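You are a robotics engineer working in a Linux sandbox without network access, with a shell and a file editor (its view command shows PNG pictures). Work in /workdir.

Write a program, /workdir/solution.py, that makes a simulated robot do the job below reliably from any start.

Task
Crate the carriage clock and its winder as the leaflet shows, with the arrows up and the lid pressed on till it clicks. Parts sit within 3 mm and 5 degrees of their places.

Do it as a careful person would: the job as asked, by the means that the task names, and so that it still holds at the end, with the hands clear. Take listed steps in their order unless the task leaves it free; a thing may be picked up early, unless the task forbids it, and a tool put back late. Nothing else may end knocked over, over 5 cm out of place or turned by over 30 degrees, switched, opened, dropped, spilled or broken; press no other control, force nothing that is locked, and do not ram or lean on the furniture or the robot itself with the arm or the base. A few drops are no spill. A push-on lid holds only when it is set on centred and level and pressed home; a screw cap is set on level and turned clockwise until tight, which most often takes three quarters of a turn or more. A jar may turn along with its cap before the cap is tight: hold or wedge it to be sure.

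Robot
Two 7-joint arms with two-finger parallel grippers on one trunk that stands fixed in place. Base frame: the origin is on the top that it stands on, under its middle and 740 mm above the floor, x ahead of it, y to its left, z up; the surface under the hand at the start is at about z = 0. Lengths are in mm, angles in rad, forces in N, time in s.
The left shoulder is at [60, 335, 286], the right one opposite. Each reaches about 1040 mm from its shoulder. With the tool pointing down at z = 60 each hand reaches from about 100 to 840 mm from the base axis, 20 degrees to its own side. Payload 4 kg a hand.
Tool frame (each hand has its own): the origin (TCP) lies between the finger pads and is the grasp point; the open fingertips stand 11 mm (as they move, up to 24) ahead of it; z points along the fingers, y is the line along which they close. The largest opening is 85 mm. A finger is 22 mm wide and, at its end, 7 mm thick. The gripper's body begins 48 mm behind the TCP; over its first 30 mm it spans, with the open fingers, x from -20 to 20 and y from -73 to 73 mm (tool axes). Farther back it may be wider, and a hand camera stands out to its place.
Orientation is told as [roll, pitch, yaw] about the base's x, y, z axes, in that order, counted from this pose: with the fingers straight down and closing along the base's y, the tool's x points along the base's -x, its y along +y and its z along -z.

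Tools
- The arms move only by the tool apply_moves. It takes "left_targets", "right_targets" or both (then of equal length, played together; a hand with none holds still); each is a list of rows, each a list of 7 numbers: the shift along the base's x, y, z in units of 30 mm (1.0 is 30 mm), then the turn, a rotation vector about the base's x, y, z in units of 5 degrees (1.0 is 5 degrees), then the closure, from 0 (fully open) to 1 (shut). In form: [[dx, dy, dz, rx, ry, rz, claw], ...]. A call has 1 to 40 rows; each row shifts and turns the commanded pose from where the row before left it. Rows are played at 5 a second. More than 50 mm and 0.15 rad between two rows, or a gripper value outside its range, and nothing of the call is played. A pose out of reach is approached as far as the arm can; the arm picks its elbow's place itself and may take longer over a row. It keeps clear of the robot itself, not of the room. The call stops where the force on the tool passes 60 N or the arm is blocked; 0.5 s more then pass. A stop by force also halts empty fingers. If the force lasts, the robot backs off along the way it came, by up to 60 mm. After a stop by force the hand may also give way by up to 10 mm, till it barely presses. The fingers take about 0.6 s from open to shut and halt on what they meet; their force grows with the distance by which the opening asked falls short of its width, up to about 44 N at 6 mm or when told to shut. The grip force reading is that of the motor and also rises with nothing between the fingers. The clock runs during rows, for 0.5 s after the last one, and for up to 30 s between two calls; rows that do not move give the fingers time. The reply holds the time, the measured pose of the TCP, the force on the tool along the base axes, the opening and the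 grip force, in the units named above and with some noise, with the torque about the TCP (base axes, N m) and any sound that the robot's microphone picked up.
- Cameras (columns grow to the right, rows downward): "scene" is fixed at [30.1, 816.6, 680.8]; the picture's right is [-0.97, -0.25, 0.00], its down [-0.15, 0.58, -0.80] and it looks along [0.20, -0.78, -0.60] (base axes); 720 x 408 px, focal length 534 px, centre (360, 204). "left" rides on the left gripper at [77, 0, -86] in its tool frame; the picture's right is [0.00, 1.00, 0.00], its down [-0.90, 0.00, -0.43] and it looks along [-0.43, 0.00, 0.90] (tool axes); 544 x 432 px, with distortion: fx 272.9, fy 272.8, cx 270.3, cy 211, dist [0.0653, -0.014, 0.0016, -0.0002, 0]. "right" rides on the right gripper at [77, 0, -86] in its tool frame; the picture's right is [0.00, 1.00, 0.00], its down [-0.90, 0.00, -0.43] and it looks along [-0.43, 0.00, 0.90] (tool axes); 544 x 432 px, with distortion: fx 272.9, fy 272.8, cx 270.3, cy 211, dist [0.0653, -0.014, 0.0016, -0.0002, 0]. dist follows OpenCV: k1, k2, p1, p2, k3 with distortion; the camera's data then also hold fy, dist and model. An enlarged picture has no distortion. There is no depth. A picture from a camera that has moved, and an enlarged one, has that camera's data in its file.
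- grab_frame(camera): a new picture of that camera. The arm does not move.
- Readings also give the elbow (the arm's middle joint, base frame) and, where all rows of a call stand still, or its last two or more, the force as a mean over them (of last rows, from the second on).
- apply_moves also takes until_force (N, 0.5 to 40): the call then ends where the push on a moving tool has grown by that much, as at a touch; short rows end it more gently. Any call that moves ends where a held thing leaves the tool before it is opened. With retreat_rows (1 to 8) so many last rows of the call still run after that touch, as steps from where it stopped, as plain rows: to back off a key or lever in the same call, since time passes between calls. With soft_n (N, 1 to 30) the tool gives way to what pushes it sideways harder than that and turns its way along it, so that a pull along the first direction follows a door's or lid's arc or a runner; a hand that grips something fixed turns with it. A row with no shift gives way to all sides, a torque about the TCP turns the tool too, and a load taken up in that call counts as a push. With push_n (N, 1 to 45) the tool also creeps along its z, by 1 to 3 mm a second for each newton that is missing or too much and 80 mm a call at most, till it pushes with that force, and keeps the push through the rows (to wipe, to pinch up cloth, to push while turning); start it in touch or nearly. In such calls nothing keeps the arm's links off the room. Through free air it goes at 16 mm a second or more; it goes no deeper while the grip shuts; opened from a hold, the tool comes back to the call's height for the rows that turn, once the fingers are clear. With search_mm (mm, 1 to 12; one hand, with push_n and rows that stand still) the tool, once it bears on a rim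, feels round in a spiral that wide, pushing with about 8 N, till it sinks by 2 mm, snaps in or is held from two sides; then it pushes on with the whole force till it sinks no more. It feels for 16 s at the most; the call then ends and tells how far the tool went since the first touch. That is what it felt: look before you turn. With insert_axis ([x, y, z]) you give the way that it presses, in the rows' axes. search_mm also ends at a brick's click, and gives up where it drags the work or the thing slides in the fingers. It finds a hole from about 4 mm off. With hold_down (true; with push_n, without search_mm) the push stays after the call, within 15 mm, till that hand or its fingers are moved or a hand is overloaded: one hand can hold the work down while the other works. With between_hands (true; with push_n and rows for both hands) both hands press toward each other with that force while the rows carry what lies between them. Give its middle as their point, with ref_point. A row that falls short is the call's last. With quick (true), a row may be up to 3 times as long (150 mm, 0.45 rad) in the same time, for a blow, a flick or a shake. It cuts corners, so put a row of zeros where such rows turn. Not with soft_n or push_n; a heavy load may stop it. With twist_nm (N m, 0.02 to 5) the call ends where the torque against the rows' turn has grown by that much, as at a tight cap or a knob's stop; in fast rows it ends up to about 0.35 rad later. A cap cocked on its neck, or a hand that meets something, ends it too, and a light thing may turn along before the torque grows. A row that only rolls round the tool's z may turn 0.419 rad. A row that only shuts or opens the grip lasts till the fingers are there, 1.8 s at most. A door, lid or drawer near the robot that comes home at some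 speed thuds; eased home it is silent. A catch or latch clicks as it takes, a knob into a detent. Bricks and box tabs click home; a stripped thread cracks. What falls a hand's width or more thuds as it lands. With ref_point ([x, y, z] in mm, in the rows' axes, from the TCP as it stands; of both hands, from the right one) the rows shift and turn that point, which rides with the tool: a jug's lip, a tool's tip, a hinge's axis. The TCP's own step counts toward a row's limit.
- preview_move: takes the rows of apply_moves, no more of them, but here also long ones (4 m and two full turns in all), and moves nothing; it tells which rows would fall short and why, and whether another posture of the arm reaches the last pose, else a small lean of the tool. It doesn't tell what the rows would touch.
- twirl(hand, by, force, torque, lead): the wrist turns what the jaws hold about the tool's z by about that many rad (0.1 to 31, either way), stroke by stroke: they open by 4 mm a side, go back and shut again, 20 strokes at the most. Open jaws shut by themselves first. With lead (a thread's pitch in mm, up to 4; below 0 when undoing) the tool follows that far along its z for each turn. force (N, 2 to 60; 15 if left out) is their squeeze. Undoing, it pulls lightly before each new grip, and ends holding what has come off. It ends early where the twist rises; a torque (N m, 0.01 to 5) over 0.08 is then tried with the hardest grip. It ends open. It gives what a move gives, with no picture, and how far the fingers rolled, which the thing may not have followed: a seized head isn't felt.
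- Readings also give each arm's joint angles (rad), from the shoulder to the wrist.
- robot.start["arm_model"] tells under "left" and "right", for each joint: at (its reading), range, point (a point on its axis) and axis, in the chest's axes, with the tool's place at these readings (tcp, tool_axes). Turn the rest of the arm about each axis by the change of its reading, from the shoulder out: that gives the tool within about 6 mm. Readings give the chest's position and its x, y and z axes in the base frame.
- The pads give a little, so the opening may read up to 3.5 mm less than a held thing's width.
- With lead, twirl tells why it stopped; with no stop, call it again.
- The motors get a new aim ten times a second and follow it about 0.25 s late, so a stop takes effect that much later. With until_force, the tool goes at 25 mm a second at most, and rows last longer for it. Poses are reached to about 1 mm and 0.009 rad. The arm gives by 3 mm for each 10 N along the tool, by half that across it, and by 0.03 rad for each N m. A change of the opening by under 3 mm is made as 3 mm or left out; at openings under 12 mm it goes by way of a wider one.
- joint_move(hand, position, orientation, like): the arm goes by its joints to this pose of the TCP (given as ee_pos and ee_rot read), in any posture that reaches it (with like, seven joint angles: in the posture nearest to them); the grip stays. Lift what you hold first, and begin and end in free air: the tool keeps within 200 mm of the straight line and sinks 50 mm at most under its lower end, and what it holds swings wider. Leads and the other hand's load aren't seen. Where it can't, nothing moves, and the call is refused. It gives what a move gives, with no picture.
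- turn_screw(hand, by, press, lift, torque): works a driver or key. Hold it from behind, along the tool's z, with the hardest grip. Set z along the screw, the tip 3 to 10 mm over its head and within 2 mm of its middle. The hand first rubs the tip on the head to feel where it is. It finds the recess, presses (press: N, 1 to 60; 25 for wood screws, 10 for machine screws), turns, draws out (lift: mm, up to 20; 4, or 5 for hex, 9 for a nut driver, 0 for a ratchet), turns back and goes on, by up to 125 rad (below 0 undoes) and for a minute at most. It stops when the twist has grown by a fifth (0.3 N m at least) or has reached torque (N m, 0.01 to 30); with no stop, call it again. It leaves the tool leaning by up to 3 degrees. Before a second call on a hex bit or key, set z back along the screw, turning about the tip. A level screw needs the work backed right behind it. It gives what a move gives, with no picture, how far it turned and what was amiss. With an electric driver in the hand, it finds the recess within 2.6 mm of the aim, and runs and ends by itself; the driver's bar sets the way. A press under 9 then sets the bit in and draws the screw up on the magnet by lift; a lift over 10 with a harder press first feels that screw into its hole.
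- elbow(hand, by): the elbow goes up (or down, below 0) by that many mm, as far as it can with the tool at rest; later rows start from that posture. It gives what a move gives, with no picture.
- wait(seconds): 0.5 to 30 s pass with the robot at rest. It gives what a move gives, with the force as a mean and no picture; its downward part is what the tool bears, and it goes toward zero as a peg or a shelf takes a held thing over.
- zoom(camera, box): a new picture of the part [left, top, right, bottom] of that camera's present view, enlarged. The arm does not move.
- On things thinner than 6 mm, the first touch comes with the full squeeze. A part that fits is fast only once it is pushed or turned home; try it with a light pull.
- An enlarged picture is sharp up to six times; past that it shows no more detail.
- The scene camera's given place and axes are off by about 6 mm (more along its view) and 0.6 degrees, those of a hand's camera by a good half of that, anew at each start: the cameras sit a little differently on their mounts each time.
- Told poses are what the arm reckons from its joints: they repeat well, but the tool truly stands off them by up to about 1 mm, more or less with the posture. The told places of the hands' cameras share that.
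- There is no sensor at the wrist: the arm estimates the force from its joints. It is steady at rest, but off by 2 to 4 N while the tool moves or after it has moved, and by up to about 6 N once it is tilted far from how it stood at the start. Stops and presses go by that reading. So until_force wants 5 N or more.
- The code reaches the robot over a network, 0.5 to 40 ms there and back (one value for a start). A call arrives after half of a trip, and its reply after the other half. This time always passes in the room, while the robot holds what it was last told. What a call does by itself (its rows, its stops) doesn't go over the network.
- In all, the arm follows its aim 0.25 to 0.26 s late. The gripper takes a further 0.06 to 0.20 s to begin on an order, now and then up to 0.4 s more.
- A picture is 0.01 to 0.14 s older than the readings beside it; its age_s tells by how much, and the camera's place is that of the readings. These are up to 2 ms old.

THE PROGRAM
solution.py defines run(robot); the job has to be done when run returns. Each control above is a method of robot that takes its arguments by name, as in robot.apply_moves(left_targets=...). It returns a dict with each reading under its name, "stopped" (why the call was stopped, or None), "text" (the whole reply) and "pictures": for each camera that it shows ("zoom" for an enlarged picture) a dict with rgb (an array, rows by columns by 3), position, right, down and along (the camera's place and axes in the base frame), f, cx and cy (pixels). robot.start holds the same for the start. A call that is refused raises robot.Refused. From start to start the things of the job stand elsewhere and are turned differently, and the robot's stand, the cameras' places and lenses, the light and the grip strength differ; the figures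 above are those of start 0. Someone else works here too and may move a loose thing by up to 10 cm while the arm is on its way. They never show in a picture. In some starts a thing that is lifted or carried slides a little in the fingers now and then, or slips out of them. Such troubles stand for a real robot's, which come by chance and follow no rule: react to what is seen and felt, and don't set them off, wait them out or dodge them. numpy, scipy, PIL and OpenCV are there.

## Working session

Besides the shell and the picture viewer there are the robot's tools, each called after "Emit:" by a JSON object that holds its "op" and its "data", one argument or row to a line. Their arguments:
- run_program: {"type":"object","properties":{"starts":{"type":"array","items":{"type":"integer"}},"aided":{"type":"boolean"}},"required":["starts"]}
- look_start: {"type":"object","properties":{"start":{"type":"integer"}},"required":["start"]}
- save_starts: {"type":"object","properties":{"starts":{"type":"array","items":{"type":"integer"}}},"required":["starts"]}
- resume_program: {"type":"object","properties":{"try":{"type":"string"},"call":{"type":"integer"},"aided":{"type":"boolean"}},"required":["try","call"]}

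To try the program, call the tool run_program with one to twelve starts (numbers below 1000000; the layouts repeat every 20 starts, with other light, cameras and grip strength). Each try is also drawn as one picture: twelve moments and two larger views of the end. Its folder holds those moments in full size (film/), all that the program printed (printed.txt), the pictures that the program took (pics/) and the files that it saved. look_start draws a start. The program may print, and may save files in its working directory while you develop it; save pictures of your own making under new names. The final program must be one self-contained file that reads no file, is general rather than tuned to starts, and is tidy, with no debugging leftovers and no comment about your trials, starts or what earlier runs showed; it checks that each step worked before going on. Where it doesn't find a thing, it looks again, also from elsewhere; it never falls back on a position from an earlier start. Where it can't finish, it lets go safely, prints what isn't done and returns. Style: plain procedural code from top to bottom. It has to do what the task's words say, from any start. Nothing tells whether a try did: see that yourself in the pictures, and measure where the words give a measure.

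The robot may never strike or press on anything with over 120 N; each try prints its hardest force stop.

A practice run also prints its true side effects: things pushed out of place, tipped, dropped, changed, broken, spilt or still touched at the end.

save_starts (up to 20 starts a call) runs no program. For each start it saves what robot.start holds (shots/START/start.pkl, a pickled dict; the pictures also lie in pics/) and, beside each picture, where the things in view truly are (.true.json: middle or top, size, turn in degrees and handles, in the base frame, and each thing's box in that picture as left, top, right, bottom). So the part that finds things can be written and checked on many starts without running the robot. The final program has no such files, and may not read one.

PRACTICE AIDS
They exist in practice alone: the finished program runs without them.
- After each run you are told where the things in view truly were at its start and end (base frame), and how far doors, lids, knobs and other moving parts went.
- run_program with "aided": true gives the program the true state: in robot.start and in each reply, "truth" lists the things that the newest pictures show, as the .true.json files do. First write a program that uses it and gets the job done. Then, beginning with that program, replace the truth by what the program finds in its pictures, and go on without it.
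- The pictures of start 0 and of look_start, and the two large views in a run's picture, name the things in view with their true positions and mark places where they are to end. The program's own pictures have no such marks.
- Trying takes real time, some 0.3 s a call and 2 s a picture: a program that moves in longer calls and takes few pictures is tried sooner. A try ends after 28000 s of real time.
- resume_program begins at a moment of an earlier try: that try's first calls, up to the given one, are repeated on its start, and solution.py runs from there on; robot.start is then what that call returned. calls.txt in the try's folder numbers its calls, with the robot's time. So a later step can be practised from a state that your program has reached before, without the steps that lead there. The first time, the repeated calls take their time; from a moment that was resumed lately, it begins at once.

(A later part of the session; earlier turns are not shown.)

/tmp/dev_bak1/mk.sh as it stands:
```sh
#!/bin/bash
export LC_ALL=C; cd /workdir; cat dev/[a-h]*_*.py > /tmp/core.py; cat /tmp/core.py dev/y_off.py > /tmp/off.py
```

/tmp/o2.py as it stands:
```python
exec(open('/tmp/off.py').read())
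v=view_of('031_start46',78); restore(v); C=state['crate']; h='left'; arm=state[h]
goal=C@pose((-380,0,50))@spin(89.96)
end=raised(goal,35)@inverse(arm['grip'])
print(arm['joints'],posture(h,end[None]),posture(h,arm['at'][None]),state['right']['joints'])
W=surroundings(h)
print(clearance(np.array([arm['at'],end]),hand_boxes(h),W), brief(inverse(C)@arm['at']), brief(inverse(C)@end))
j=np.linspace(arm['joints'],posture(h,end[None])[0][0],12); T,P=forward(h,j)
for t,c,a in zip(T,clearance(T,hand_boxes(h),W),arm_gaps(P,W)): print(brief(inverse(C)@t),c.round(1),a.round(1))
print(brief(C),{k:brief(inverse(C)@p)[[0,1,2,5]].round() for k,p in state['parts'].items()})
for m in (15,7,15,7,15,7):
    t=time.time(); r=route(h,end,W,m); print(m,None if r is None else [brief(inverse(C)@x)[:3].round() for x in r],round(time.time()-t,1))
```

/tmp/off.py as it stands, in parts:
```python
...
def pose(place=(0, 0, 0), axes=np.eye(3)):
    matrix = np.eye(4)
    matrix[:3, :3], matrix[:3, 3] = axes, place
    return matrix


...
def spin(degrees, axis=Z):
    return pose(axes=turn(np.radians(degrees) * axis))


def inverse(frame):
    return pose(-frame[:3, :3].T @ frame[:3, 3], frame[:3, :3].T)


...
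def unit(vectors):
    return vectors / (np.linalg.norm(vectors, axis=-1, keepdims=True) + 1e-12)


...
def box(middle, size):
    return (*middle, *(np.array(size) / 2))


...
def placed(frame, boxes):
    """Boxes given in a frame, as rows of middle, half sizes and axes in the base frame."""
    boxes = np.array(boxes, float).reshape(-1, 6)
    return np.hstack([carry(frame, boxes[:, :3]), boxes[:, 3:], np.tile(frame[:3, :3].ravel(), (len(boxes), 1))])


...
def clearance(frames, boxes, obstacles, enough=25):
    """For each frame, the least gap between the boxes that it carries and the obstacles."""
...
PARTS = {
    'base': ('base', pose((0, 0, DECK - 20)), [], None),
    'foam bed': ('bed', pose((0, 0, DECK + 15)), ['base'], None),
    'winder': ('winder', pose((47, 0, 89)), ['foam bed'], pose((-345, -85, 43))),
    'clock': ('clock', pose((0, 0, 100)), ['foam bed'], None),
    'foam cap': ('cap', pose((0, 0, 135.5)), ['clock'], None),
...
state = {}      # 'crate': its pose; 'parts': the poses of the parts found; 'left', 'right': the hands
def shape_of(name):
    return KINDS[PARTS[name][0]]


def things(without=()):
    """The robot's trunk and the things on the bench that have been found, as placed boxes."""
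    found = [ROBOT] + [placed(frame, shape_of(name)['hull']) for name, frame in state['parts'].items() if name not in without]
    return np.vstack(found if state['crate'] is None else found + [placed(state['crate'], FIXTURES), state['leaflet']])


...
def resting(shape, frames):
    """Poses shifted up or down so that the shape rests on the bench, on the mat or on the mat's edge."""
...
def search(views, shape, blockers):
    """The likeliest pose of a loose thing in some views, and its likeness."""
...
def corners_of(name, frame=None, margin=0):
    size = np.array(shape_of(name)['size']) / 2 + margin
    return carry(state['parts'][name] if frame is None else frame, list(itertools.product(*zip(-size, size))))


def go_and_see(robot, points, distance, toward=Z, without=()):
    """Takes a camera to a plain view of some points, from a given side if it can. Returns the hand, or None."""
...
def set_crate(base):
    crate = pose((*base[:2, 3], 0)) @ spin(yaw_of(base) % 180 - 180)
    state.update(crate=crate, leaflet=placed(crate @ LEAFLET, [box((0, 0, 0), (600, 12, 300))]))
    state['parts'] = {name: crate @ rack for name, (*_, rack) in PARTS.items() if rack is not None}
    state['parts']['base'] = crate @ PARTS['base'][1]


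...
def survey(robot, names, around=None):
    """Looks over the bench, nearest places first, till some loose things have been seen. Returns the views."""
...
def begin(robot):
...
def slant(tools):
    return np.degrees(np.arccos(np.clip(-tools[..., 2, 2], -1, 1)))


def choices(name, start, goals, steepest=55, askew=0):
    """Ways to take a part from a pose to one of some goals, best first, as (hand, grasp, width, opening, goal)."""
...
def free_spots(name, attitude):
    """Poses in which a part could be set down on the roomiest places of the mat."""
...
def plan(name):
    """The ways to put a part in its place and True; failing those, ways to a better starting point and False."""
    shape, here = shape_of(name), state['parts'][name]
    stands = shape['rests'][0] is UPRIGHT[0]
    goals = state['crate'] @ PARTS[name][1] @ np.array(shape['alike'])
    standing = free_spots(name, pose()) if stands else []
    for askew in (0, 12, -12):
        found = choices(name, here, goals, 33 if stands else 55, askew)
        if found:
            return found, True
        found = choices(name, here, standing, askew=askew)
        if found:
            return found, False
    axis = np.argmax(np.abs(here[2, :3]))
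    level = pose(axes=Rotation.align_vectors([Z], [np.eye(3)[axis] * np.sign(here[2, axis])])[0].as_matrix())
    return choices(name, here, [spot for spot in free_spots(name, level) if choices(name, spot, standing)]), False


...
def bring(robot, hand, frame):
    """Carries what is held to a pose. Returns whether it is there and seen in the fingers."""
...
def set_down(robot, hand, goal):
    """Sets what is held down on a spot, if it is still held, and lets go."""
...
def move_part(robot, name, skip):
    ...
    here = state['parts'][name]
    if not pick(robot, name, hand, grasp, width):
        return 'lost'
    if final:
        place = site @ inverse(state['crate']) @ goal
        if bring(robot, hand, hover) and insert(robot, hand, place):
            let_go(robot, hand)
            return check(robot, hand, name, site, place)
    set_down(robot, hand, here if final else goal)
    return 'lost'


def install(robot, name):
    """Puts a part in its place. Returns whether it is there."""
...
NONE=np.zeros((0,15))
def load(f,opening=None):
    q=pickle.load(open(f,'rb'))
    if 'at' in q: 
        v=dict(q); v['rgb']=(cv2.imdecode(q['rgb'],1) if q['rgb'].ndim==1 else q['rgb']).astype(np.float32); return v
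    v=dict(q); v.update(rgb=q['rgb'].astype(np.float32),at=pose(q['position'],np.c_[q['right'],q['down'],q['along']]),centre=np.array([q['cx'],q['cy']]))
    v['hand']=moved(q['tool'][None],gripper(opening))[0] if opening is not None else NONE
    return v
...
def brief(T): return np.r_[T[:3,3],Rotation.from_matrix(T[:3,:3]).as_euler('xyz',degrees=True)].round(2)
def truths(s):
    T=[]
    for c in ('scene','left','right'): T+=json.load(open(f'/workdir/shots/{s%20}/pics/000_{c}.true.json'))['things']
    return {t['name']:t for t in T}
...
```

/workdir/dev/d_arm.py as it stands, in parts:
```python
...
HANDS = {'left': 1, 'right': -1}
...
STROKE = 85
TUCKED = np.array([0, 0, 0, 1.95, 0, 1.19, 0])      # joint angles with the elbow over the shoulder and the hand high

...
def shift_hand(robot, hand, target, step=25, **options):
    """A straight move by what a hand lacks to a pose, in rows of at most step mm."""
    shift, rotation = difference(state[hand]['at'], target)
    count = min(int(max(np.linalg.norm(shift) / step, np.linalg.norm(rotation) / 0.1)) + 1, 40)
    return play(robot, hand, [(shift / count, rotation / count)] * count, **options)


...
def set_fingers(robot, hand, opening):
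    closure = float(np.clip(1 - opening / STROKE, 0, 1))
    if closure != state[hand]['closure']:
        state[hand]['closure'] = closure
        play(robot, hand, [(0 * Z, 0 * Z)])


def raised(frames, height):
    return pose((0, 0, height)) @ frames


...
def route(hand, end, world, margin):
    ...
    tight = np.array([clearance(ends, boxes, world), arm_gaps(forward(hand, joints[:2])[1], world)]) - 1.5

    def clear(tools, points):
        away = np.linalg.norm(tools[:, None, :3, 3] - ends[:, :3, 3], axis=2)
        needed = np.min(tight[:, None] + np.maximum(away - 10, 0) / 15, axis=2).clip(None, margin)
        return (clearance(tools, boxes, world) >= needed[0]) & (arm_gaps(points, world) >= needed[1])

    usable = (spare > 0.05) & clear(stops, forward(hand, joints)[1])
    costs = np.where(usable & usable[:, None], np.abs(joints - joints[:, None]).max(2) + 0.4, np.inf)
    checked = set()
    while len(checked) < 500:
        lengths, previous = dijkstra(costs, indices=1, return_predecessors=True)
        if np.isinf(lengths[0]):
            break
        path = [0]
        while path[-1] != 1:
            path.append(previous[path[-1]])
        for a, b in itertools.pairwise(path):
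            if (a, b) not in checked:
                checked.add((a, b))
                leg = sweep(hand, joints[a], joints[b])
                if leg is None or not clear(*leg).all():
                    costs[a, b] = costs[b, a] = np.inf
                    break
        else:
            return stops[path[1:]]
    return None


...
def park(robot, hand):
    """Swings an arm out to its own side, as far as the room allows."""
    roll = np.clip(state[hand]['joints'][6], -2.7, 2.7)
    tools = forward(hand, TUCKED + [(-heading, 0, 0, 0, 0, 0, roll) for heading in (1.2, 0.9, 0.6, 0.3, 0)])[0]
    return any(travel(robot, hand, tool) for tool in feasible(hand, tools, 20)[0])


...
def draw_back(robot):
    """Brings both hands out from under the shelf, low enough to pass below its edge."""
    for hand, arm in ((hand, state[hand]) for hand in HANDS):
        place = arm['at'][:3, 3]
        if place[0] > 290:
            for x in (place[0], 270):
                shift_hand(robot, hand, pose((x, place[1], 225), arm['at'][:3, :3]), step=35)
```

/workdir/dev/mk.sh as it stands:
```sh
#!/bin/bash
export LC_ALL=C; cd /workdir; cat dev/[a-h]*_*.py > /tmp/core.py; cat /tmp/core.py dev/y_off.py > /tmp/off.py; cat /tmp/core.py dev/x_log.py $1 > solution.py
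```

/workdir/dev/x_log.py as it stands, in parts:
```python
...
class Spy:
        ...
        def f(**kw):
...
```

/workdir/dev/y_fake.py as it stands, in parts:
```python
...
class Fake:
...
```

```bash
cd /workdir; python - <<'E'
p='dev/d_arm.py'; s=open(p).read()
s=s.replace("TUCKED = np.array([0, 0, 0, 1.95, 0, 1.19, 0])      # joint angles with the elbow over the shoulder and the hand high","TUCKED = np.array([0, -0.12, 0, 2.07, 0, 1.19, 0])      # joint angles with the elbow back and the hand high")
s=s.replace('''    costs = np.where(usable & usable[:, None], np.abs(joints - joints[:, None]).max(2) + 0.4, np.inf)
''','''    legs = np.abs(joints - joints[:, None]).max(2)
    costs = np.where(usable & usable[:, None], legs + 0.4, np.inf)
''')
s=s.replace('''                    costs[a, b] = costs[b, a] = np.inf
''','''                    costs[a, b] = costs[b, a] = np.inf
                    costs += 0.015 * legs ** 2      # the more ways are barred, the shorter the legs to try
''')
open(p,'w').write(s)
E
bash dev/mk.sh; python /tmp/o2.py | tail -6 | sed 's/array//g; s/  */ /g'
cat > dev/y_sim.py <<'E'
# kinematic dry run of the whole job: python dev/y_sim.py layouts [seed]
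exec(open('/tmp/off.py').read()); exec(open('/workdir/dev/y_fake.py').read())
S={k%20:v for k,v in pickle.load(open('/workdir/dev/survey.pkl','rb')).items()}
TN={'foam bed':'foam bed','clock':'carriage clock','foam cap':'foam cap','lid':'crate lid'}
OUT=[]; PROB=[]
see_part=lambda *a:True
see_site=lambda *a:state['crate']
see_load=lambda r,h:state[h]['load'] is not None
look=lambda *a,**k:None
def insert(robot,hand,place):
    shift_hand(robot,hand,raised(place,shape_of(state[hand]['load']).get('short',0))@inverse(state[hand]['grip'])); return True
def check(robot,hand,name,site,place): state['parts'][name]=place; return 'placed'
def squeeze(robot,hand,name):
    arm,frame=state[hand],state['parts'][name]; set_fingers(robot,hand,arm['width']); arm.update(load=name,grip=inverse(arm['at'])@frame)
def locate(robot,name,loose):
    shape,frame=shape_of(name),state['parts'][name]; n=0
    level=unit(frame[:3,:3].T[np.argsort(np.abs(frame[2,:3])-0.2*np.array([1,0,2]))[:2]]*(1,1,0))
    for side in (level[0],-level[0],level[1],-level[1]):
        n+=bool(go_and_see(robot,corners_of(name)[1::2],150+max(shape['size']),unit(Z+0.7*side),[name]))
        if n==2: break
    else: OUT.append('NOVIEW')
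    state['parts'][name]=resting(shape,frame[None])[0]
    return True
_route=route
def route(hand,end,world,margin):
    t=time.process_time(); r=_route(hand,end,world,margin); t=time.process_time()-t
    if r is None or t>.7: PROB.append((pickle.dumps({k:({a:b for a,b in x.items() if a!='lens'} if k in HANDS else x) for k,x in state.items()}),hand,end,world))
    if r is None and margin<10: OUT.append('X'+hand[0]+'L'*bool(state[hand]['load']))
    return r
_plan=plan
def plan(name):
    t=time.process_time(); f,final=_plan(name); t=time.process_time()-t
    if not f: OUT.append(name+':NONE')
    else:
        h,g,w,o,G=f[0]; sl=slant(state['parts'][name]@g),slant(G@g)
        if max(sl)>25 or not final: OUT.append(f'{name[-5:]}:{h[0]} n{len(f)} w{w} o{o:.0f} {sl[0]:.0f}/{sl[1]:.0f}'+('' if final else ' '+str(brief(inverse(state["crate"])@G)[[0,1,5]].round().astype(int).tolist()))+(f' {t:.0f}s' if t>3 else ''))
    return f,final
def simulate(n,seed):
    OUT.clear(); T=truths(n); R=Fake(n); begin(R); draw_back(R); rng=np.random.default_rng(seed*100+n); state['chance']=rng
    set_crate(pose((*T['crate base']['centre'][:2],34))@spin(-90))
    state['leaflet']=placed(pose((*T['crate leaflet']['centre'][:2],0))@spin(-90)@pose((0,0,132.5))@spin(-27,X),[box((0,0,0),(430,12,300))])
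    for k,tn in TN.items():
        t=T[tn]; F=pose(t['centre'])@spin(t['yaw'])
        if t['tilt']>80: F=F@spin(180*(seed%2))@spin(-90 if n in(3,5) else 90,X)
        elif t['tilt'] and n in S:
            F=max((search([dict(v,rgb=v['rgb'].astype(np.float32))],shape_of(k),things([k])) for v in S[n][2:7]),key=lambda e:e[1])[0]
            if np.linalg.norm(F[:3,3]-t['centre'])>12: F=pose(t['centre'])@spin(t['yaw'])
        state['parts'][k]=F
    if seed>1:
        k=rng.choice(list(TN))
        for _ in range(50):
            F=resting(shape_of(k),(pose(np.r_[rng.uniform(-70,70,2),0])@state['parts'][k]@spin(0))[None])
            if clearance(F,placed(pose(),shape_of(k)['hull']),things([k]))[0]>8: state['parts'][k]=F[0]; OUT.append('moved '+k); break
    t0=time.process_time()
    for name in list(PARTS)[1:]:
        if not install(R,name): OUT.append(name+' FAILED'); break
    for h in HANDS:
        if not park(R,h): OUT.append('NOPARK')
    return f"{n}/{seed} t{R.t:.0f} cpu{time.process_time()-t0:.0f} "+' | '.join(OUT),list(PROB)
def job(a): PROB.clear(); return simulate(*a)
if __name__=='__main__':
    from multiprocessing import Pool
    allp=[]
    for line,p in Pool(2).imap(job,[(n,s) for n in eval(sys.argv[1]) for s in eval(sys.argv[2])]): print(line,flush=True); allp+=p
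    pickle.dump(allp,open('/tmp/probs.pkl','wb'))
E
export OMP_NUM_THREADS=1 OPENBLAS_NUM_THREADS=1; time python dev/y_sim.py "[3,5,6,14,18]" "[0,1]"
```

```text
15 [([145., -70., 130.]), ([121., 4., 174.]), ([-50., 68., 222.]), ([-235., 25., 271.]), ([-371., -17., 136.]), ([-386., -0., 91.])] 0.2
7 [([145., -55., 161.]), ([-136., 67., 241.]), ([-297., 1., 208.]), ([-386., -0., 91.])] 0.1
15 [([197., -46., 130.]), ([ 49., 50., 195.]), ([-96., 7., 183.]), ([-310., 43., 216.]), ([-386., -0., 151.]), ([-386., -0., 91.])] 0.1
7 [([174., -40., 156.]), ([-110., 12., 274.]), ([-243., -24., 146.]), ([-386., -0., 91.])] 0.1
15 [([186., -20., 113.]), ([ 79., 23., 195.]), ([-111., 63., 242.]), ([-283., -34., 255.]), ([-386., -0., 91.])] 0.1
7 [([186., -20., 143.]), ([-81., 110., 161.]), ([-209., 35., 267.]), ([-366., 20., 157.]), ([-386., -0., 91.])] 0.2
3/0 t395 cpu4 clock:l n283 w62 o84 0/0 [-380, 0, 90] | clock:l n25 w62 o84 45/45 [-380, 0, 90]
3/1 t416 cpu4 clock:l n227 w62 o84 0/0 [180, -20, 135] | clock:r n12 w62 o76 45/45 [-180, 0, 0]
5/0 t429 cpu5 inder:l n4 w24 o46 30/30 | clock:l n13 w62 o84 0/0 [-180, 0, 90] | clock:l n1 w62 o84 45/45 [180, -40, -135]
5/1 t383 cpu3 inder:l n4 w24 o46 30/30 | clock:r n4 w62 o70 45/45 [-180, 0, 0]
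6/0 t397 cpu4 clock:l n114 w62 o84 0/0 [180, -20, 90] | clock:l n10 w62 o70 45/45 [-380, 0, 90]
6/1 t399 cpu4 clock:l n181 w62 o84 0/0 [180, -20, 90] | clock:l n10 w62 o70 45/45 [-380, 0, 90]
14/0 t427 cpu4 clock:l n96 w72 o85 0/0 [180, -40, -45] | clock:r n10 w62 o76 45/45 [-180, 0, 180]
14/1 t428 cpu4 clock:l n118 w62 o84 0/0 [180, -40, -45] | clock:r n10 w62 o76 45/45 [-180, 0, 180]
18/0 t362 cpu4 clock:l n335 w62 o84 0/0 [-380, 0, -90] | clock:l n49 w62 o84 45/45 [180, -40, -135]
18/1 t355 cpu4 clock:l n319 w62 o84 0/0 [180, -40, 90] | clock:l n36 w62 o84 45/45 [180, -40, 45]
real	0m30.298s
user	0m57.166s
sys	0m1.427s
```

```bash
cd /workdir; python - <<'E'
p='dev/g_plan.py'; s=open(p).read()
s=s.replace('''    return choices(name, here, [spot for spot in free_spots(name, level) if choices(name, spot, standing)]), False
''','''    spots = free_spots(name, level)
    ways = np.array([len(choices(name, spot, standing)) for spot in spots])
    return choices(name, here, spots[ways > ways.max(initial=0) / 3]) or choices(name, here, spots[ways > 0]), False
''')
open(p,'w').write(s)
p='dev/h_work.py'; s=open(p).read()
s=s.replace('''    set_down(robot, hand, here if final else goal)
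''','''    elif bring(robot, hand, raised(goal, 35)):
        here = goal
    set_down(robot, hand, here)
''')
open(p,'w').write(s)
E
bash dev/mk.sh; cp /tmp/off.py /tmp/off_sim.py; export OMP_NUM_THREADS=1 OPENBLAS_NUM_THREADS=1; (nice python dev/y_sim.py "range(20)" "range(6)" > /tmp/sim.txt 2>&1 &) ; sleep 2
```

```text
(no output)
```

Emit:
{"op": "run_program", "data": {
  "starts": [63,45],
  "aided": true
}}

```text
start 63: the program ran to its end; ended at 739 s after 553 calls; force stops 0; side effects: none; picture: runs/033_start63/film.png
truly, at the start (base frame, mm): foam bed middle [340.0, 240.0, 29.0], turned -90.0 degrees; carriage clock middle [551.0, 387.0, 20.0], turned -100.0 degrees; clock winder middle [250.0, 375.0, 43.0], turned -90.0 degrees; foam cap middle [164.0, 136.0, 22.0], turned -169.0 degrees; corner post middle [435.0, 200.0, 78.0], turned -90.0 degrees; corner post middle [435.0, 265.0, 78.0], turned -90.0 degrees; corner post middle [435.0, 330.0, 78.0], turned -90.0 degrees; corner post middle [435.0, 395.0, 78.0], turned -90.0 degrees; long panel middle [450.0, -180.0, 61.0], turned -90.0 degrees; short panel middle [450.0, -325.0, 61.0], turned -90.0 degrees; long panel middle [395.0, -180.0, 61.0], turned -90.0 degrees; short panel middle [395.0, -325.0, 61.0], turned -90.0 degrees; crate lid middle [278.0, -278.0, 31.0], turned 165.0 degrees; crate leaflet middle [616.0, -52.0, 133.0], turned -90.0 degrees; crate base middle [335.0, 30.0, 37.0], turned -90.0 degrees; crate job board middle [335.0, 30.0, 15.0], turned -90.0 degrees
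truly, at the end (base frame, mm): foam bed middle [335.0, 30.0, 69.0], turned -89.0 degrees; carriage clock middle [336.0, 30.0, 100.0], turned -89.0 degrees; corner post middle [378.0, -42.0, 90.0], turned -90.0 degrees; corner post middle [378.0, 102.0, 90.0], turned -90.0 degrees; corner post middle [292.0, -42.0, 90.0], turned -179.0 degrees; corner post middle [292.0, 102.0, 90.0], turned -90.0 degrees; long panel middle [291.0, 30.0, 101.0], turned -90.0 degrees; long panel middle [378.0, 29.0, 101.0], turned -90.0 degrees; crate lid middle [335.0, 30.0, 158.0], turned -90.0 degrees; orange t-shirt middle [321.0, -571.0, 32.0], its own corners (two of the hem, then the upper outer ends) [[236.0, -585.0, 2.0], [313.0, -567.0, 1.0], [369.0, -669.0, 1.0], [264.0, -497.0, 1.0]], the middle of its top edge [411.0, -599.0, 2.0], 20% lying open; towel middle [322.0, 686.0, 21.0], its own corners [[286.0, 659.0, 3.0], [372.0, 581.0, 3.0], [351.0, 842.0, 5.0], [188.0, 687.0, 4.0]], 30% lying open
The clock is crated and the lid is on.
bed:p winder:p clock:l clock:l clock:p cap:p p1:p p2:p p3:p p4:p far:p near:p left:p right:p lid:p t 739 pics 171 cpu 32

start 45: the program ran to its end; ended at 887 s after 627 calls; force stops 0; side effects: none; picture: runs/033_start45/film.png
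truly, at the start (base frame, mm): foam bed middle [273.0, 256.0, 29.0], turned 50.0 degrees; carriage clock middle [329.0, 538.0, 20.0], turned -13.0 degrees; clock winder middle [200.0, 375.0, 43.0], turned -90.0 degrees; foam cap middle [95.0, 165.0, 20.0], turned 128.0 degrees; corner post middle [385.0, 200.0, 78.0], turned -90.0 degrees; corner post middle [385.0, 265.0, 78.0], turned -90.0 degrees; corner post middle [385.0, 330.0, 78.0], turned -90.0 degrees; corner post middle [385.0, 395.0, 78.0], turned -90.0 degrees; long panel middle [400.0, -180.0, 61.0], turned -90.0 degrees; short panel middle [400.0, -325.0, 61.0], turned -90.0 degrees; long panel middle [345.0, -180.0, 61.0], turned -90.0 degrees; short panel middle [345.0, -325.0, 61.0], turned -90.0 degrees; crate lid middle [214.0, -331.0, 31.0], turned -64.0 degrees; crate base middle [285.0, 30.0, 37.0], turned -90.0 degrees; crate job board middle [285.0, 30.0, 15.0], turned -90.0 degrees; crate leaflet middle [556.0, 32.0, 133.0], turned -91.0 degrees
truly, at the end (base frame, mm): carriage clock middle [285.0, 31.0, 100.0], turned -89.0 degrees; corner post middle [328.0, -42.0, 90.0], turned -91.0 degrees; corner post middle [328.0, 102.0, 90.0], turned -90.0 degrees; corner post middle [242.0, -42.0, 90.0], turned -90.0 degrees; corner post middle [242.0, 102.0, 90.0], turned -180.0 degrees; long panel middle [242.0, 30.0, 101.0], turned -90.0 degrees; crate lid middle [285.0, 30.0, 158.0], turned -90.0 degrees; orange t-shirt middle [271.0, -571.0, 32.0], its own corners (two of the hem, then the upper outer ends) [[186.0, -585.0, 2.0], [263.0, -567.0, 1.0], [319.0, -669.0, 1.0], [214.0, -497.0, 1.0]], the middle of its top edge [361.0, -599.0, 2.0], 20% lying open; towel middle [273.0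, 686.0, 21.0], its own corners [[236.0, 659.0, 3.0], [322.0, 582.0, 3.0], [301.0, 842.0, 5.0], [138.0, 687.0, 4.0]], 30% lying open
The clock is crated and the lid is on.
bed:p winder:p clock:l clock:l clock:l clock:l clock:p cap:p p1:p p2:p p3:p p4:p far:p near:p left:p right:p lid:p t 887 pics 183 cpu 38
```

View /workdir/runs/033_start63/film.png

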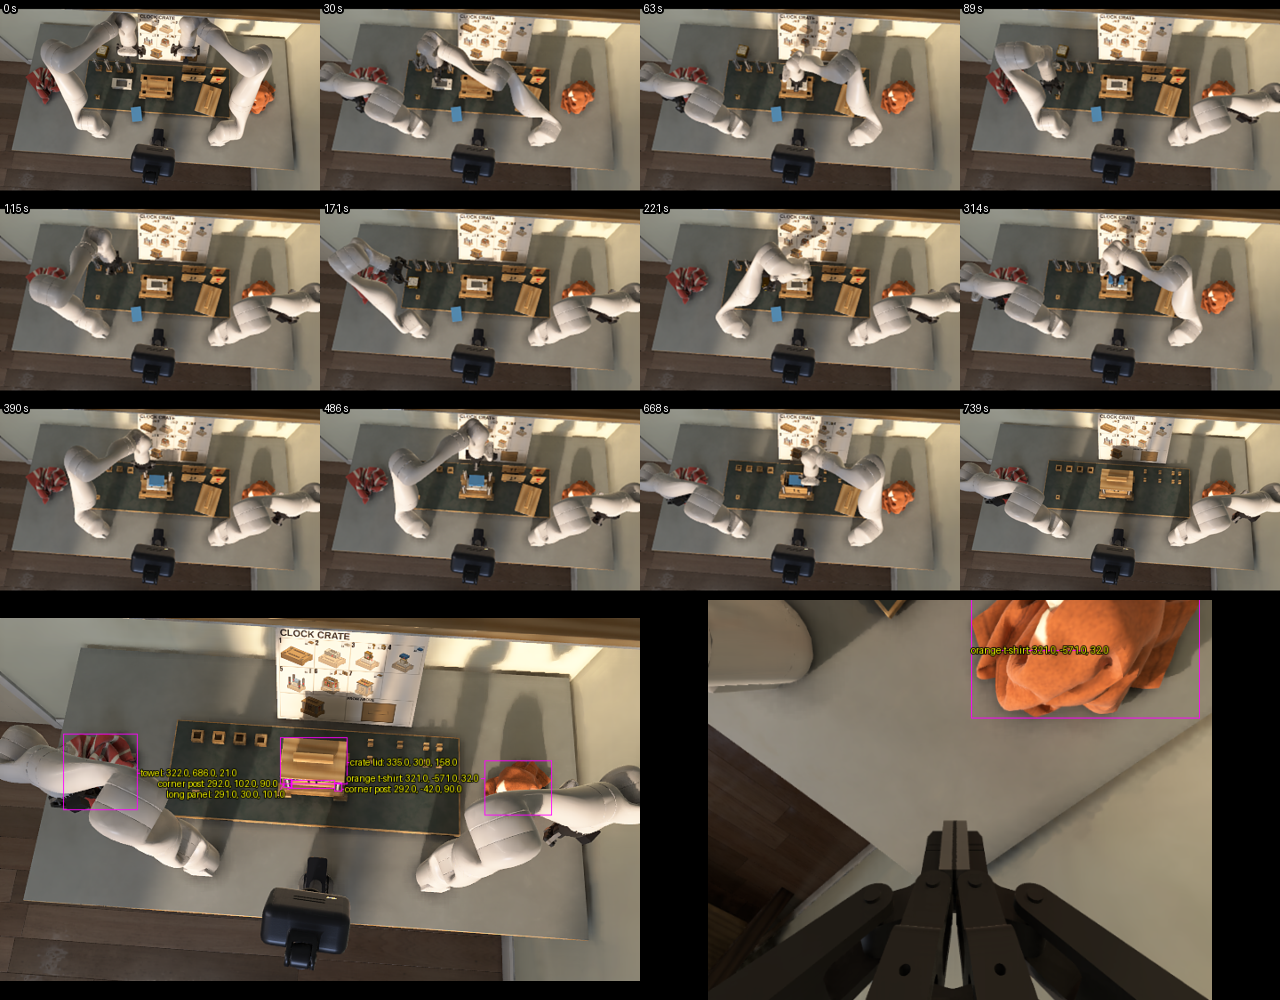

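```bash
cd /workdir; dev/lg 033_start45 "winder ==>" 70 | grep -v "fit #"; grep -c . /tmp/sim.txt; grep -E "X[lr]|FAILED|NONE|NOVIEW|NOPARK|Error" /tmp/sim.txt | cut -c1-220
```

```text
[93 139] move_part winder ==> placed 
[100 152] search (62, 40, 72) v[32, 33] 0.44 [-508.64 44.82 20.73 89.61 -0.56 -102.63] 1.5s
[100 152] inspect -> True 2.6s
[100 152] plan clock n 35 final False left w 62 o 84.0 slant 0/0 goal [180 -100 34 -90 0 89.98] 1.6s
[113 173] pick -> True 
[126 191] lower to 40.0 F [0.8 -4.1 -3.6] o 62.0 part [179.8 -100.2 39.8 -90 0.2 89.8] 
[127 193] lower to 32.0 F [1 -2 -0.2] o 62.0 part [180.3 -100.2 33.6 -89.9 -0 89.8] 
[129 196] move_part clock ==> lost 2.2s
[133 208] search (62, 40, 72) v[39, 40] 0.54 [183.18 -100.22 33.36 90.96 -0.19 89.77] 1.9s
[133 208] inspect -> True 2.9s
[133 208] plan clock n 12 final False right w 62 o 84.0 slant 45/45 goal [-180 0 50 0 0 -0.02] 
[144 234] move_part clock ==> lost 
[148 242] search (62, 40, 72) v[42, 43] 0.33 [204.58 -15.65 32.43 87.73 1.42 -93.82] 1.2s
[148 242] inspect -> True 2.0s
[148 242] plan clock n 38 final False left w 72 o 85.0 slant 3/0 goal [180 -100 34 -90 0 89.98] 1.5s
[164 271] pick -> True 
[174 281] lower to 40.0 F [3.1 -2.2 -3.4] o 72.4 part [179.8 -100.4 39.8 -89.9 0.2 90.1] 
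[175 283] lower to 32.0 F [-1.7 -0.2 -1.] o 72.4 part [180 -100.2 33.1 -89.9 0 90.1] 
[177 286] move_part clock ==> lost 2.8s
[182 298] search (62, 40, 72) v[49, 50] 0.51 [182.8 -102.44 34.26 90.59 -0.93 90.34] 2.2s
[182 298] inspect -> True 3.2s
[182 298] plan clock n 12 final False right w 62 o 84.0 slant 45/45 goal [-180 0 50 0 0 -0.02] 
[201 332] pick -> True 
[208 344] lower to 56.0 F [2.7 0 -3.6] o 62.0 part [-179.7 -0.2 56 0.1 0 0.2] 
[209 346] lower to 48.0 F [0.6 -0.5 -3.7] o 62.0 part [-180.7 0.2 48.5 0.1 0 0.] 
[211 348] move_part clock ==> lost 
[218 364] search (62, 40, 72) v[56, 57] 0.38 [-181.54 1.75 50.53 -1.72 -0.79 -179.91] 1.9s
[218 364] inspect -> True 2.7s
[218 364] plan clock n 106 final True left w 40 o 62.0 slant 0/0 goal [0 0 100 0 0 0.] 
[235 386] pick -> True 
[244 397] lower to 113.3 F [1.1 -2.2 -1.8] o 40.0 part [-2.3 0.8 114.2 -0.1 0 0.3] 
[246 399] lower to 107.3 F [1.5 -2.8 -3.4] o 40.0 part [-2.5 0.4 106.4 -0.2 0 0.1] 
[248 400] lower to 99.3 F [1.7 -0.3 -2.6] o 40.0 part [-2.2 0.6 99.7 -0.2 0 0.2] 
[248 400] slides_in -> True 
[251 403] move_part clock ==> placed 1.1s
[257 411] search (84, 58, 23) v[68, 69] 0.57 [-135.93 -190 19.46 7.66 -6.53 37.52] 1.3s
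[257 411] inspect -> True 1.5s
46
KeyError: 'crate leaflet'
KeyError: 'crate leaflet'
```

```bash
cd /workdir; dev/lg 033_start45 "v.39, 40" 22 1 | grep -v "fit #"; dev/vs 033_start45 3 39 40 41 42 43 44; head -40 /tmp/sim.txt | cut -c1-200
```

```text
[133 208] search (62, 40, 72) v[39, 40] 0.54 [183.18 -100.22 33.36 90.96 -0.19 89.77] 1.9s
[133 208] inspect -> True 2.9s
[133 208] plan clock n 12 final False right w 62 o 84.0 slant 45/45 goal [-180 0 50 0 0 -0.02] 
[134 214] joint l [-142.9 98.4 211.5] F [-1.0, -2.0, -0.6] o 70.5 
[135 216] joint l [-310 64.2 284.4] F [1.0, -1.1, -1.1] o 70.5 
[136 218] joint l [-459.4 -37.1 279.] F [0.8, -3.3, -1.0] o 70.5 
[137 220] joint l [-526.7 -137.8 278.2] F [1.2, -1.6, -1.8] o 70.5 
[138 222] apply r [585.6 -137.5 277.7] F [2.3, -1.3, -3.8] o 84.4 
[139 224] joint r [505.9 -20.1 261.3] F [0.0, -2.2, -0.9] o 84.4 
[140 227] joint r [374.9 18.5 274.8] F [1.2, -1.8, -2.2] o 84.4 
[141 230] joint r [243.1 24.5 196.3] F [-0.5, -0.9, 0.2] o 84.4 
[142 232] joint r [119.2 -77 149.7] F [-0.8, -1.9, -0.2] o 84.4 
[143 234] joint r [112 -100.9 79.3] F [0.6, -1.1, 0.8] o 84.4 
[144 234] move_part clock ==> lost 
[145 235] joint r [102.6 -102.9 169.] F [1.0, -2.0, -1.5] o 84.4 
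[147 242] joint r [150.8 -96 175.2] F [1.3, -0.1, -0.9] o 84.4 
[148 242] search (62, 40, 72) v[42, 43] 0.33 [204.58 -15.65 32.43 87.73 1.42 -93.82] 1.2s
[148 242] inspect -> True 2.0s
[148 242] plan clock n 38 final False left w 72 o 85.0 slant 3/0 goal [180 -100 34 -90 0 89.98] 1.5s
0/0 t343 cpu3 inder:l n4 w24 o46 30/30
0/1 t340 cpu2 inder:l n4 w24 o46 30/30
0/2 t342 cpu2 moved foam bed | inder:l n4 w24 o46 30/30
0/3 t343 cpu3 moved foam bed | inder:l n4 w24 o46 30/30
0/4 t341 cpu2 moved lid | inder:l n4 w24 o46 30/30
0/5 t340 cpu2 moved foam cap | inder:l n4 w24 o46 30/30
1/0 t313 cpu2 lid:r n12 w22 o44 30/30
1/1 t309 cpu2 lid:r n12 w22 o44 30/30
1/2 t311 cpu2 moved clock | lid:r n12 w22 o44 30/30
1/3 t313 cpu2 moved foam bed | lid:r n12 w22 o44 30/30
1/4 t315 cpu2 moved clock | lid:r n12 w22 o44 30/30
1/5 t314 cpu2 moved lid
2/0 t328 cpu2 
2/1 t329 cpu2 
2/2 t330 cpu2 moved foam bed
2/3 t330 cpu2 moved lid
2/4 t325 cpu2 moved foam cap
2/5 t329 cpu2 moved foam bed
3/0 t395 cpu4 clock:l n137 w62 o84 0/0 [-380, 0, 90] | clock:l n25 w62 o84 45/45 [-380, 0, 90]
3/1 t394 cpu3 clock:l n106 w62 o84 0/0 [-380, 0, 90] | clock:l n25 w62 o84 45/45 [-380, 0, 90]
3/2 t399 cpu4 moved clock | clock:l n112 w62 o84 0/0 [-380, 0, 90] | clock:l n25 w62 o84 45/45 [-380, 0, 90]
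3/3 t395 cpu4 moved clock | clock:l n140 w62 o84 0/0 [-380, 0, 90] | clock:l n25 w62 o84 45/45 [-380, 0, 90]
3/4 t395 cpu4 moved foam cap | clock:l n137 w62 o84 0/0 [-380, 0, 90] | clock:l n25 w62 o84 45/45 [-380, 0, 90]
3/5 t397 cpu3 moved clock | clock:l n123 w62 o84 0/0 [-380, 0, 90] | clock:l n25 w62 o84 45/45 [-380, 0, 90]
multiprocessing.pool.RemoteTraceback: 
"""
Traceback (most recent call last):
  File "/workdir/dev/y_sim.py", line 60, in job
    def job(a): PROB.clear(); return simulate(*a)
                                     ~~~~~~~~^^^^
  File "/workdir/dev/y_sim.py", line 41, in simulate
    state['leaflet']=placed(pose((*T['crate leaflet']['centre'][:2],0))@spin(-90)@pose((0,0,132.5))@spin(-27,X),[box((0,0,0),(430,12,300))])
                                   ~^^^^^^^^^^^^^^^^^
KeyError: 'crate leaflet'
"""

The above exception was the direct cause of the following exception:
```

View /tmp/m1.png

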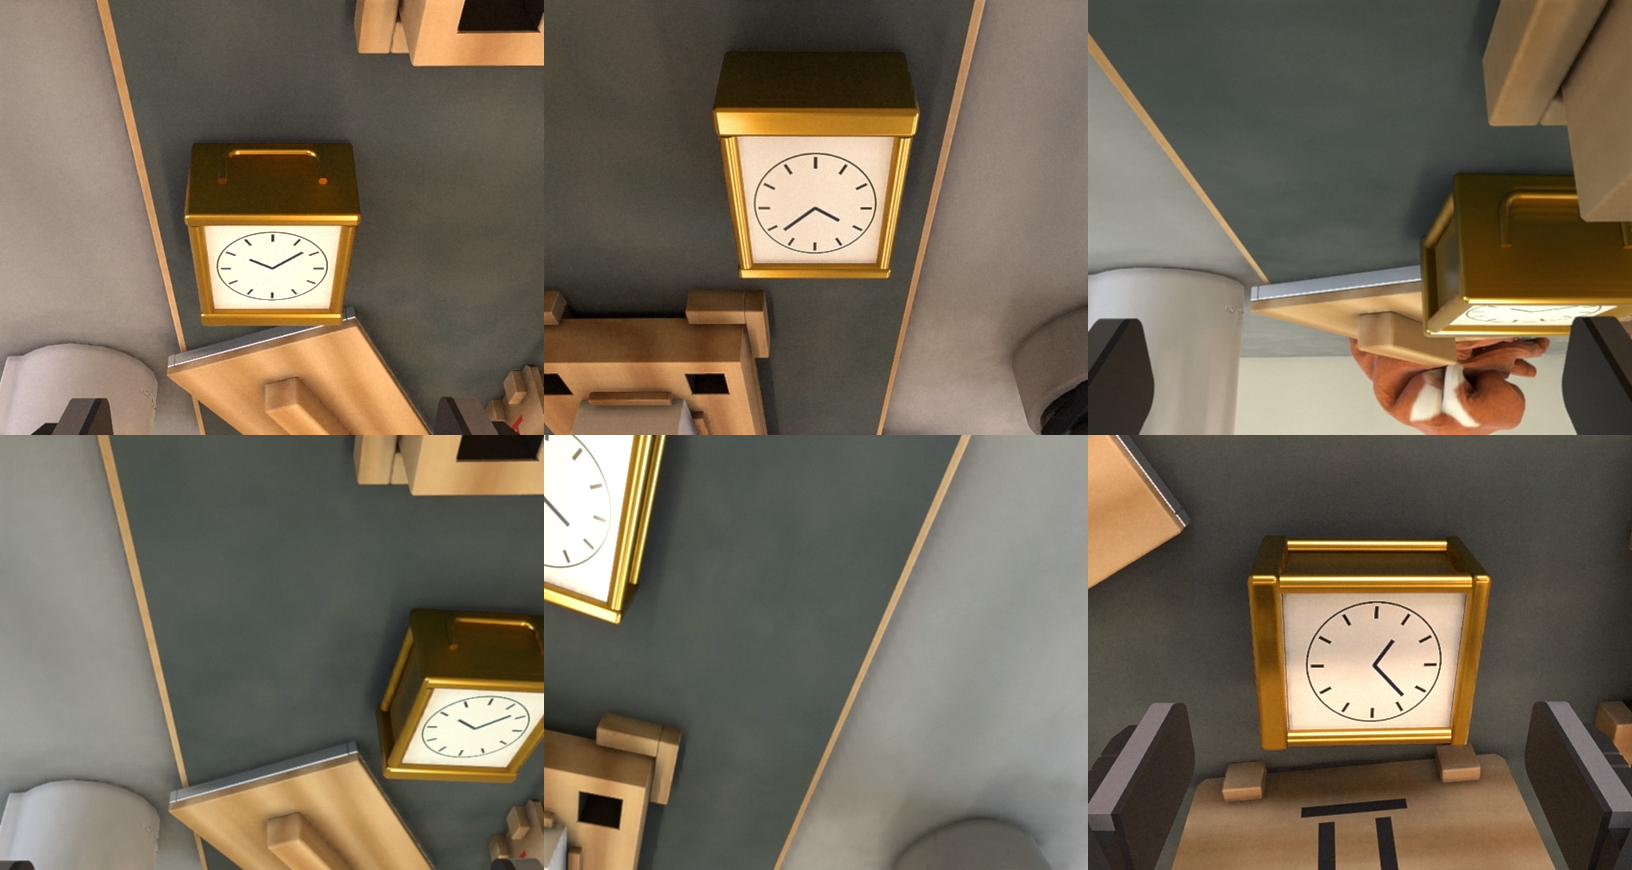

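```bash
cd /workdir; sed -i "s/    state\['leaflet'\]=placed/    if 'crate leaflet' in T: state['leaflet']=placed/" dev/y_sim.py; export OMP_NUM_THREADS=1 OPENBLAS_NUM_THREADS=1; (nice python dev/y_sim.py "range(4,20)" "range(6)" > /tmp/sim.txt 2>&1 &) ; sleep 1
```

```text
(no output)
```

Emit:
{"op": "run_program", "data": {
  "starts": [54,59,57,41],
  "aided": true
}}

```text
start 54: the program ran to its end; ended at 761 s after 554 calls; force stops 0; side effects: none; picture: runs/034_start54/film.png
truly, at the start (base frame, mm): foam bed middle [327.0, 207.0, 29.0], turned 0.0 degrees; carriage clock middle [548.0, 304.0, 20.0], turned 77.0 degrees; clock winder middle [250.0, 325.0, 43.0], turned -90.0 degrees; foam cap middle [190.0, 130.0, 26.0], turned -70.0 degrees; corner post middle [435.0, 150.0, 78.0], turned -90.0 degrees; corner post middle [435.0, 215.0, 78.0], turned -90.0 degrees; corner post middle [435.0, 280.0, 78.0], turned -90.0 degrees; corner post middle [435.0, 345.0, 78.0], turned -90.0 degrees; long panel middle [450.0, -230.0, 61.0], turned -90.0 degrees; short panel middle [450.0, -375.0, 61.0], turned -90.0 degrees; long panel middle [395.0, -230.0, 61.0], turned -90.0 degrees; short panel middle [395.0, -375.0, 61.0], turned -90.0 degrees; crate lid middle [231.0, -350.0, 31.0], turned -16.0 degrees; crate leaflet middle [608.0, 33.0, 133.0], turned -91.0 degrees; crate base middle [335.0, -20.0, 37.0], turned -90.0 degrees; crate job board middle [335.0, -20.0, 15.0], turned -90.0 degrees
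truly, at the end (base frame, mm): foam bed middle [334.0, -20.0, 69.0], turned -90.0 degrees; carriage clock middle [334.0, -20.0, 100.0], turned -90.0 degrees; corner post middle [378.0, -92.0, 90.0], turned -90.0 degrees; corner post middle [378.0, 52.0, 90.0], turned -90.0 degrees; corner post middle [292.0, -92.0, 90.0], turned -90.0 degrees; corner post middle [292.0, 52.0, 90.0], turned -180.0 degrees; long panel middle [292.0, -19.0, 101.0], turned -90.0 degrees; crate lid middle [335.0, -20.0, 158.0], turned 90.0 degrees; orange t-shirt middle [321.0, -620.0, 32.0], its own corners (two of the hem, then the upper outer ends) [[236.0, -635.0, 2.0], [313.0, -617.0, 1.0], [369.0, -719.0, 1.0], [264.0, -547.0, 1.0]], the middle of its top edge [411.0, -648.0, 2.0], 20% lying open; towel middle [322.0, 636.0, 21.0], its own corners [[286.0, 609.0, 3.0], [371.0, 531.0, 3.0], [350.0, 793.0, 5.0], [188.0, 637.0, 4.0]], 30% lying open
The clock is crated and the lid is on.
bed:p winder:p clock:l clock:l clock:p cap:p p1:p p2:p p3:p p4:p far:p near:p left:p right:p lid:p t 760 pics 171 cpu 36

start 59: the program ran to its end; ended at 726 s after 526 calls; force stops 0; side effects: none; picture: runs/034_start59/film.png
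truly, at the start (base frame, mm): foam bed middle [262.0, 233.0, 29.0], turned 29.0 degrees; carriage clock middle [466.0, 467.0, 43.0], turned -175.0 degrees; clock winder middle [200.0, 375.0, 43.0], turned -90.0 degrees; foam cap middle [103.0, 198.0, 21.0], turned 138.0 degrees; corner post middle [385.0, 200.0, 78.0], turned -90.0 degrees; corner post middle [385.0, 265.0, 78.0], turned -90.0 degrees; corner post middle [385.0, 330.0, 78.0], turned -90.0 degrees; corner post middle [385.0, 395.0, 78.0], turned -90.0 degrees; long panel middle [400.0, -180.0, 61.0], turned -90.0 degrees; short panel middle [400.0, -325.0, 61.0], turned -90.0 degrees; long panel middle [345.0, -180.0, 61.0], turned -90.0 degrees; short panel middle [345.0, -325.0, 61.0], turned -90.0 degrees; crate lid middle [204.0, -279.0, 31.0], turned 106.0 degrees; crate base middle [285.0, 30.0, 37.0], turned -90.0 degrees; crate leaflet middle [562.0, 24.0, 133.0], turned -89.0 degrees; crate job board middle [285.0, 30.0, 15.0], turned -90.0 degrees
truly, at the end (base frame, mm): foam bed middle [286.0, 29.0, 69.0], turned -90.0 degrees; carriage clock middle [286.0, 30.0, 100.0], turned -89.0 degrees; corner post middle [328.0, -42.0, 90.0], turned -90.0 degrees; corner post middle [328.0, 102.0, 90.0], turned -89.0 degrees; corner post middle [242.0, -42.0, 90.0], turned -90.0 degrees; corner post middle [242.0, 102.0, 90.0], turned 180.0 degrees; long panel middle [242.0, 30.0, 101.0], turned 90.0 degrees; crate lid middle [285.0, 30.0, 158.0], turned 90.0 degrees; orange t-shirt middle [271.0, -571.0, 32.0], its own corners (two of the hem, then the upper outer ends) [[186.0, -585.0, 2.0], [263.0, -567.0, 1.0], [319.0, -669.0, 1.0], [214.0, -497.0, 1.0]], the middle of its top edge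 [361.0, -599.0, 2.0], 20% lying open; towel middle [272.0, 686.0, 21.0], its own corners [[236.0, 659.0, 3.0], [322.0, 581.0, 3.0], [301.0, 842.0, 5.0], [138.0, 687.0, 4.0]], 30% lying open
The clock is crated and the lid is on.
bed:p winder:p clock:p cap:p p1:p p2:p p3:p p4:p far:p near:l near:p left:p right:p lid:p t 726 pics 164 cpu 28

start 57: the program ran to its end; ended at 632 s after 484 calls; force stops 0; side effects: none; picture: runs/034_start57/film.png
truly, at the start (base frame, mm): foam bed middle [340.0, 290.0, 29.0], turned -90.0 degrees; carriage clock middle [385.0, 484.0, 50.0], turned -96.0 degrees; clock winder middle [250.0, 425.0, 43.0], turned -90.0 degrees; foam cap middle [175.0, 257.0, 24.0], turned -180.0 degrees; corner post middle [435.0, 250.0, 78.0], turned -90.0 degrees; corner post middle [435.0, 315.0, 78.0], turned -90.0 degrees; corner post middle [435.0, 380.0, 78.0], turned -90.0 degrees; corner post middle [435.0, 445.0, 78.0], turned -90.0 degrees; long panel middle [450.0, -130.0, 61.0], turned -90.0 degrees; short panel middle [450.0, -275.0, 61.0], turned -90.0 degrees; long panel middle [395.0, -130.0, 61.0], turned -90.0 degrees; short panel middle [395.0, -275.0, 61.0], turned -90.0 degrees; crate lid middle [279.0, -300.0, 31.0], turned -104.0 degrees; crate leaflet middle [616.0, 60.0, 133.0], turned -90.0 degrees; crate base middle [335.0, 80.0, 37.0], turned -90.0 degrees; crate job board middle [335.0, 80.0, 15.0], turned -90.0 degrees
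truly, at the end (base frame, mm): corner post middle [378.0, 8.0, 90.0], turned -90.0 degrees; corner post middle [378.0, 152.0, 90.0], turned -90.0 degrees; corner post middle [292.0, 8.0, 90.0], turned 180.0 degrees; corner post middle [292.0, 152.0, 90.0], turned -180.0 degrees; crate lid middle [335.0, 80.0, 158.0], turned -90.0 degrees; orange t-shirt middle [321.0, -520.0, 32.0], its own corners (two of the hem, then the upper outer ends) [[236.0, -535.0, 2.0], [313.0, -517.0, 1.0], [369.0, -619.0, 1.0], [264.0, -447.0, 1.0]], the middle of its top edge [411.0, -548.0, 2.0], 20% lying open; towel middle [322.0, 736.0, 21.0], its own corners [[286.0, 709.0, 3.0], [371.0, 631.0, 3.0], [350.0, 893.0, 5.0], [188.0, 737.0, 4.0]], 30% lying open
The clock is crated and the lid is on.
bed:p winder:p clock:p cap:p p1:p p2:p p3:p p4:p far:p near:p left:p right:p lid:p t 632 pics 154 cpu 22

start 41: the program ran to its end; ended at 616 s after 476 calls; force stops 0; side effects: none; picture: runs/034_start41/film.png
truly, at the start (base frame, mm): foam bed middle [306.0, -12.0, 29.0], turned -125.0 degrees; carriage clock middle [431.0, 213.0, 50.0], turned -34.0 degrees; clock winder middle [250.0, 125.0, 43.0], turned -90.0 degrees; foam cap middle [148.0, -35.0, 20.0], turned -34.0 degrees; corner post middle [435.0, -50.0, 78.0], turned -90.0 degrees; corner post middle [435.0, 15.0, 78.0], turned -90.0 degrees; corner post middle [435.0, 80.0, 78.0], turned -90.0 degrees; corner post middle [435.0, 145.0, 78.0], turned -90.0 degrees; long panel middle [450.0, -430.0, 61.0], turned -90.0 degrees; short panel middle [450.0, -575.0, 61.0], turned -90.0 degrees; long panel middle [395.0, -430.0, 61.0], turned -90.0 degrees; short panel middle [395.0, -575.0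, 61.0], turned -90.0 degrees; crate lid middle [218.0, -487.0, 31.0], turned 48.0 degrees; crate leaflet middle [614.0, -219.0, 133.0], turned -89.0 degrees; orange t-shirt middle [321.0, -820.0, 32.0], its own corners (two of the hem, then the upper outer ends) [[236.0, -835.0, 2.0], [313.0, -817.0, 1.0], [369.0, -919.0, 1.0], [264.0, -747.0, 1.0]], the middle of its top edge [411.0, -848.0, 2.0], 20% lying open; crate base middle [335.0, -220.0, 37.0], turned -90.0 degrees
truly, at the end (base frame, mm): carriage clock middle [335.0, -219.0, 100.0], turned -89.0 degrees; corner post middle [379.0, -291.0, 90.0], turned -90.0 degrees; corner post middle [378.0, -148.0, 90.0], turned -89.0 degrees; corner post middle [293.0, -291.0, 90.0], turned -180.0 degrees; corner post middle [292.0, -148.0, 90.0], turned -90.0 degrees; long panel middle [292.0, -219.0, 101.0], turned -89.0 degrees; short panel middle [336.0, -291.0, 101.0], turned 0.0 degrees; short panel middle [334.0, -148.0, 101.0], turned 0.0 degrees; crate lid middle [335.0, -219.0, 158.0], turned 90.0 degrees; towel middle [322.0, 436.0, 21.0], its own corners [[286.0, 409.0, 3.0], [371.0, 331.0, 3.0], [350.0, 593.0, 5.0], [188.0, 437.0, 4.0]], 30% lying open; orange t-shirt middle [321.0, -820.0, 32.0], its own corners (two of the hem, then the upper outer ends) [[236.0, -835.0, 2.0], [313.0, -817.0, 1.0], [369.0, -919.0, 1.0], [264.0, -747.0, 1.0]], the middle of its top edge [411.0, -848.0, 2.0], 20% lying open
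The clock is crated and the lid is on.
bed:p winder:p clock:p cap:p p1:p p2:p p3:p p4:p far:p near:p left:p right:p lid:p t 616 pics 155 cpu 23
```

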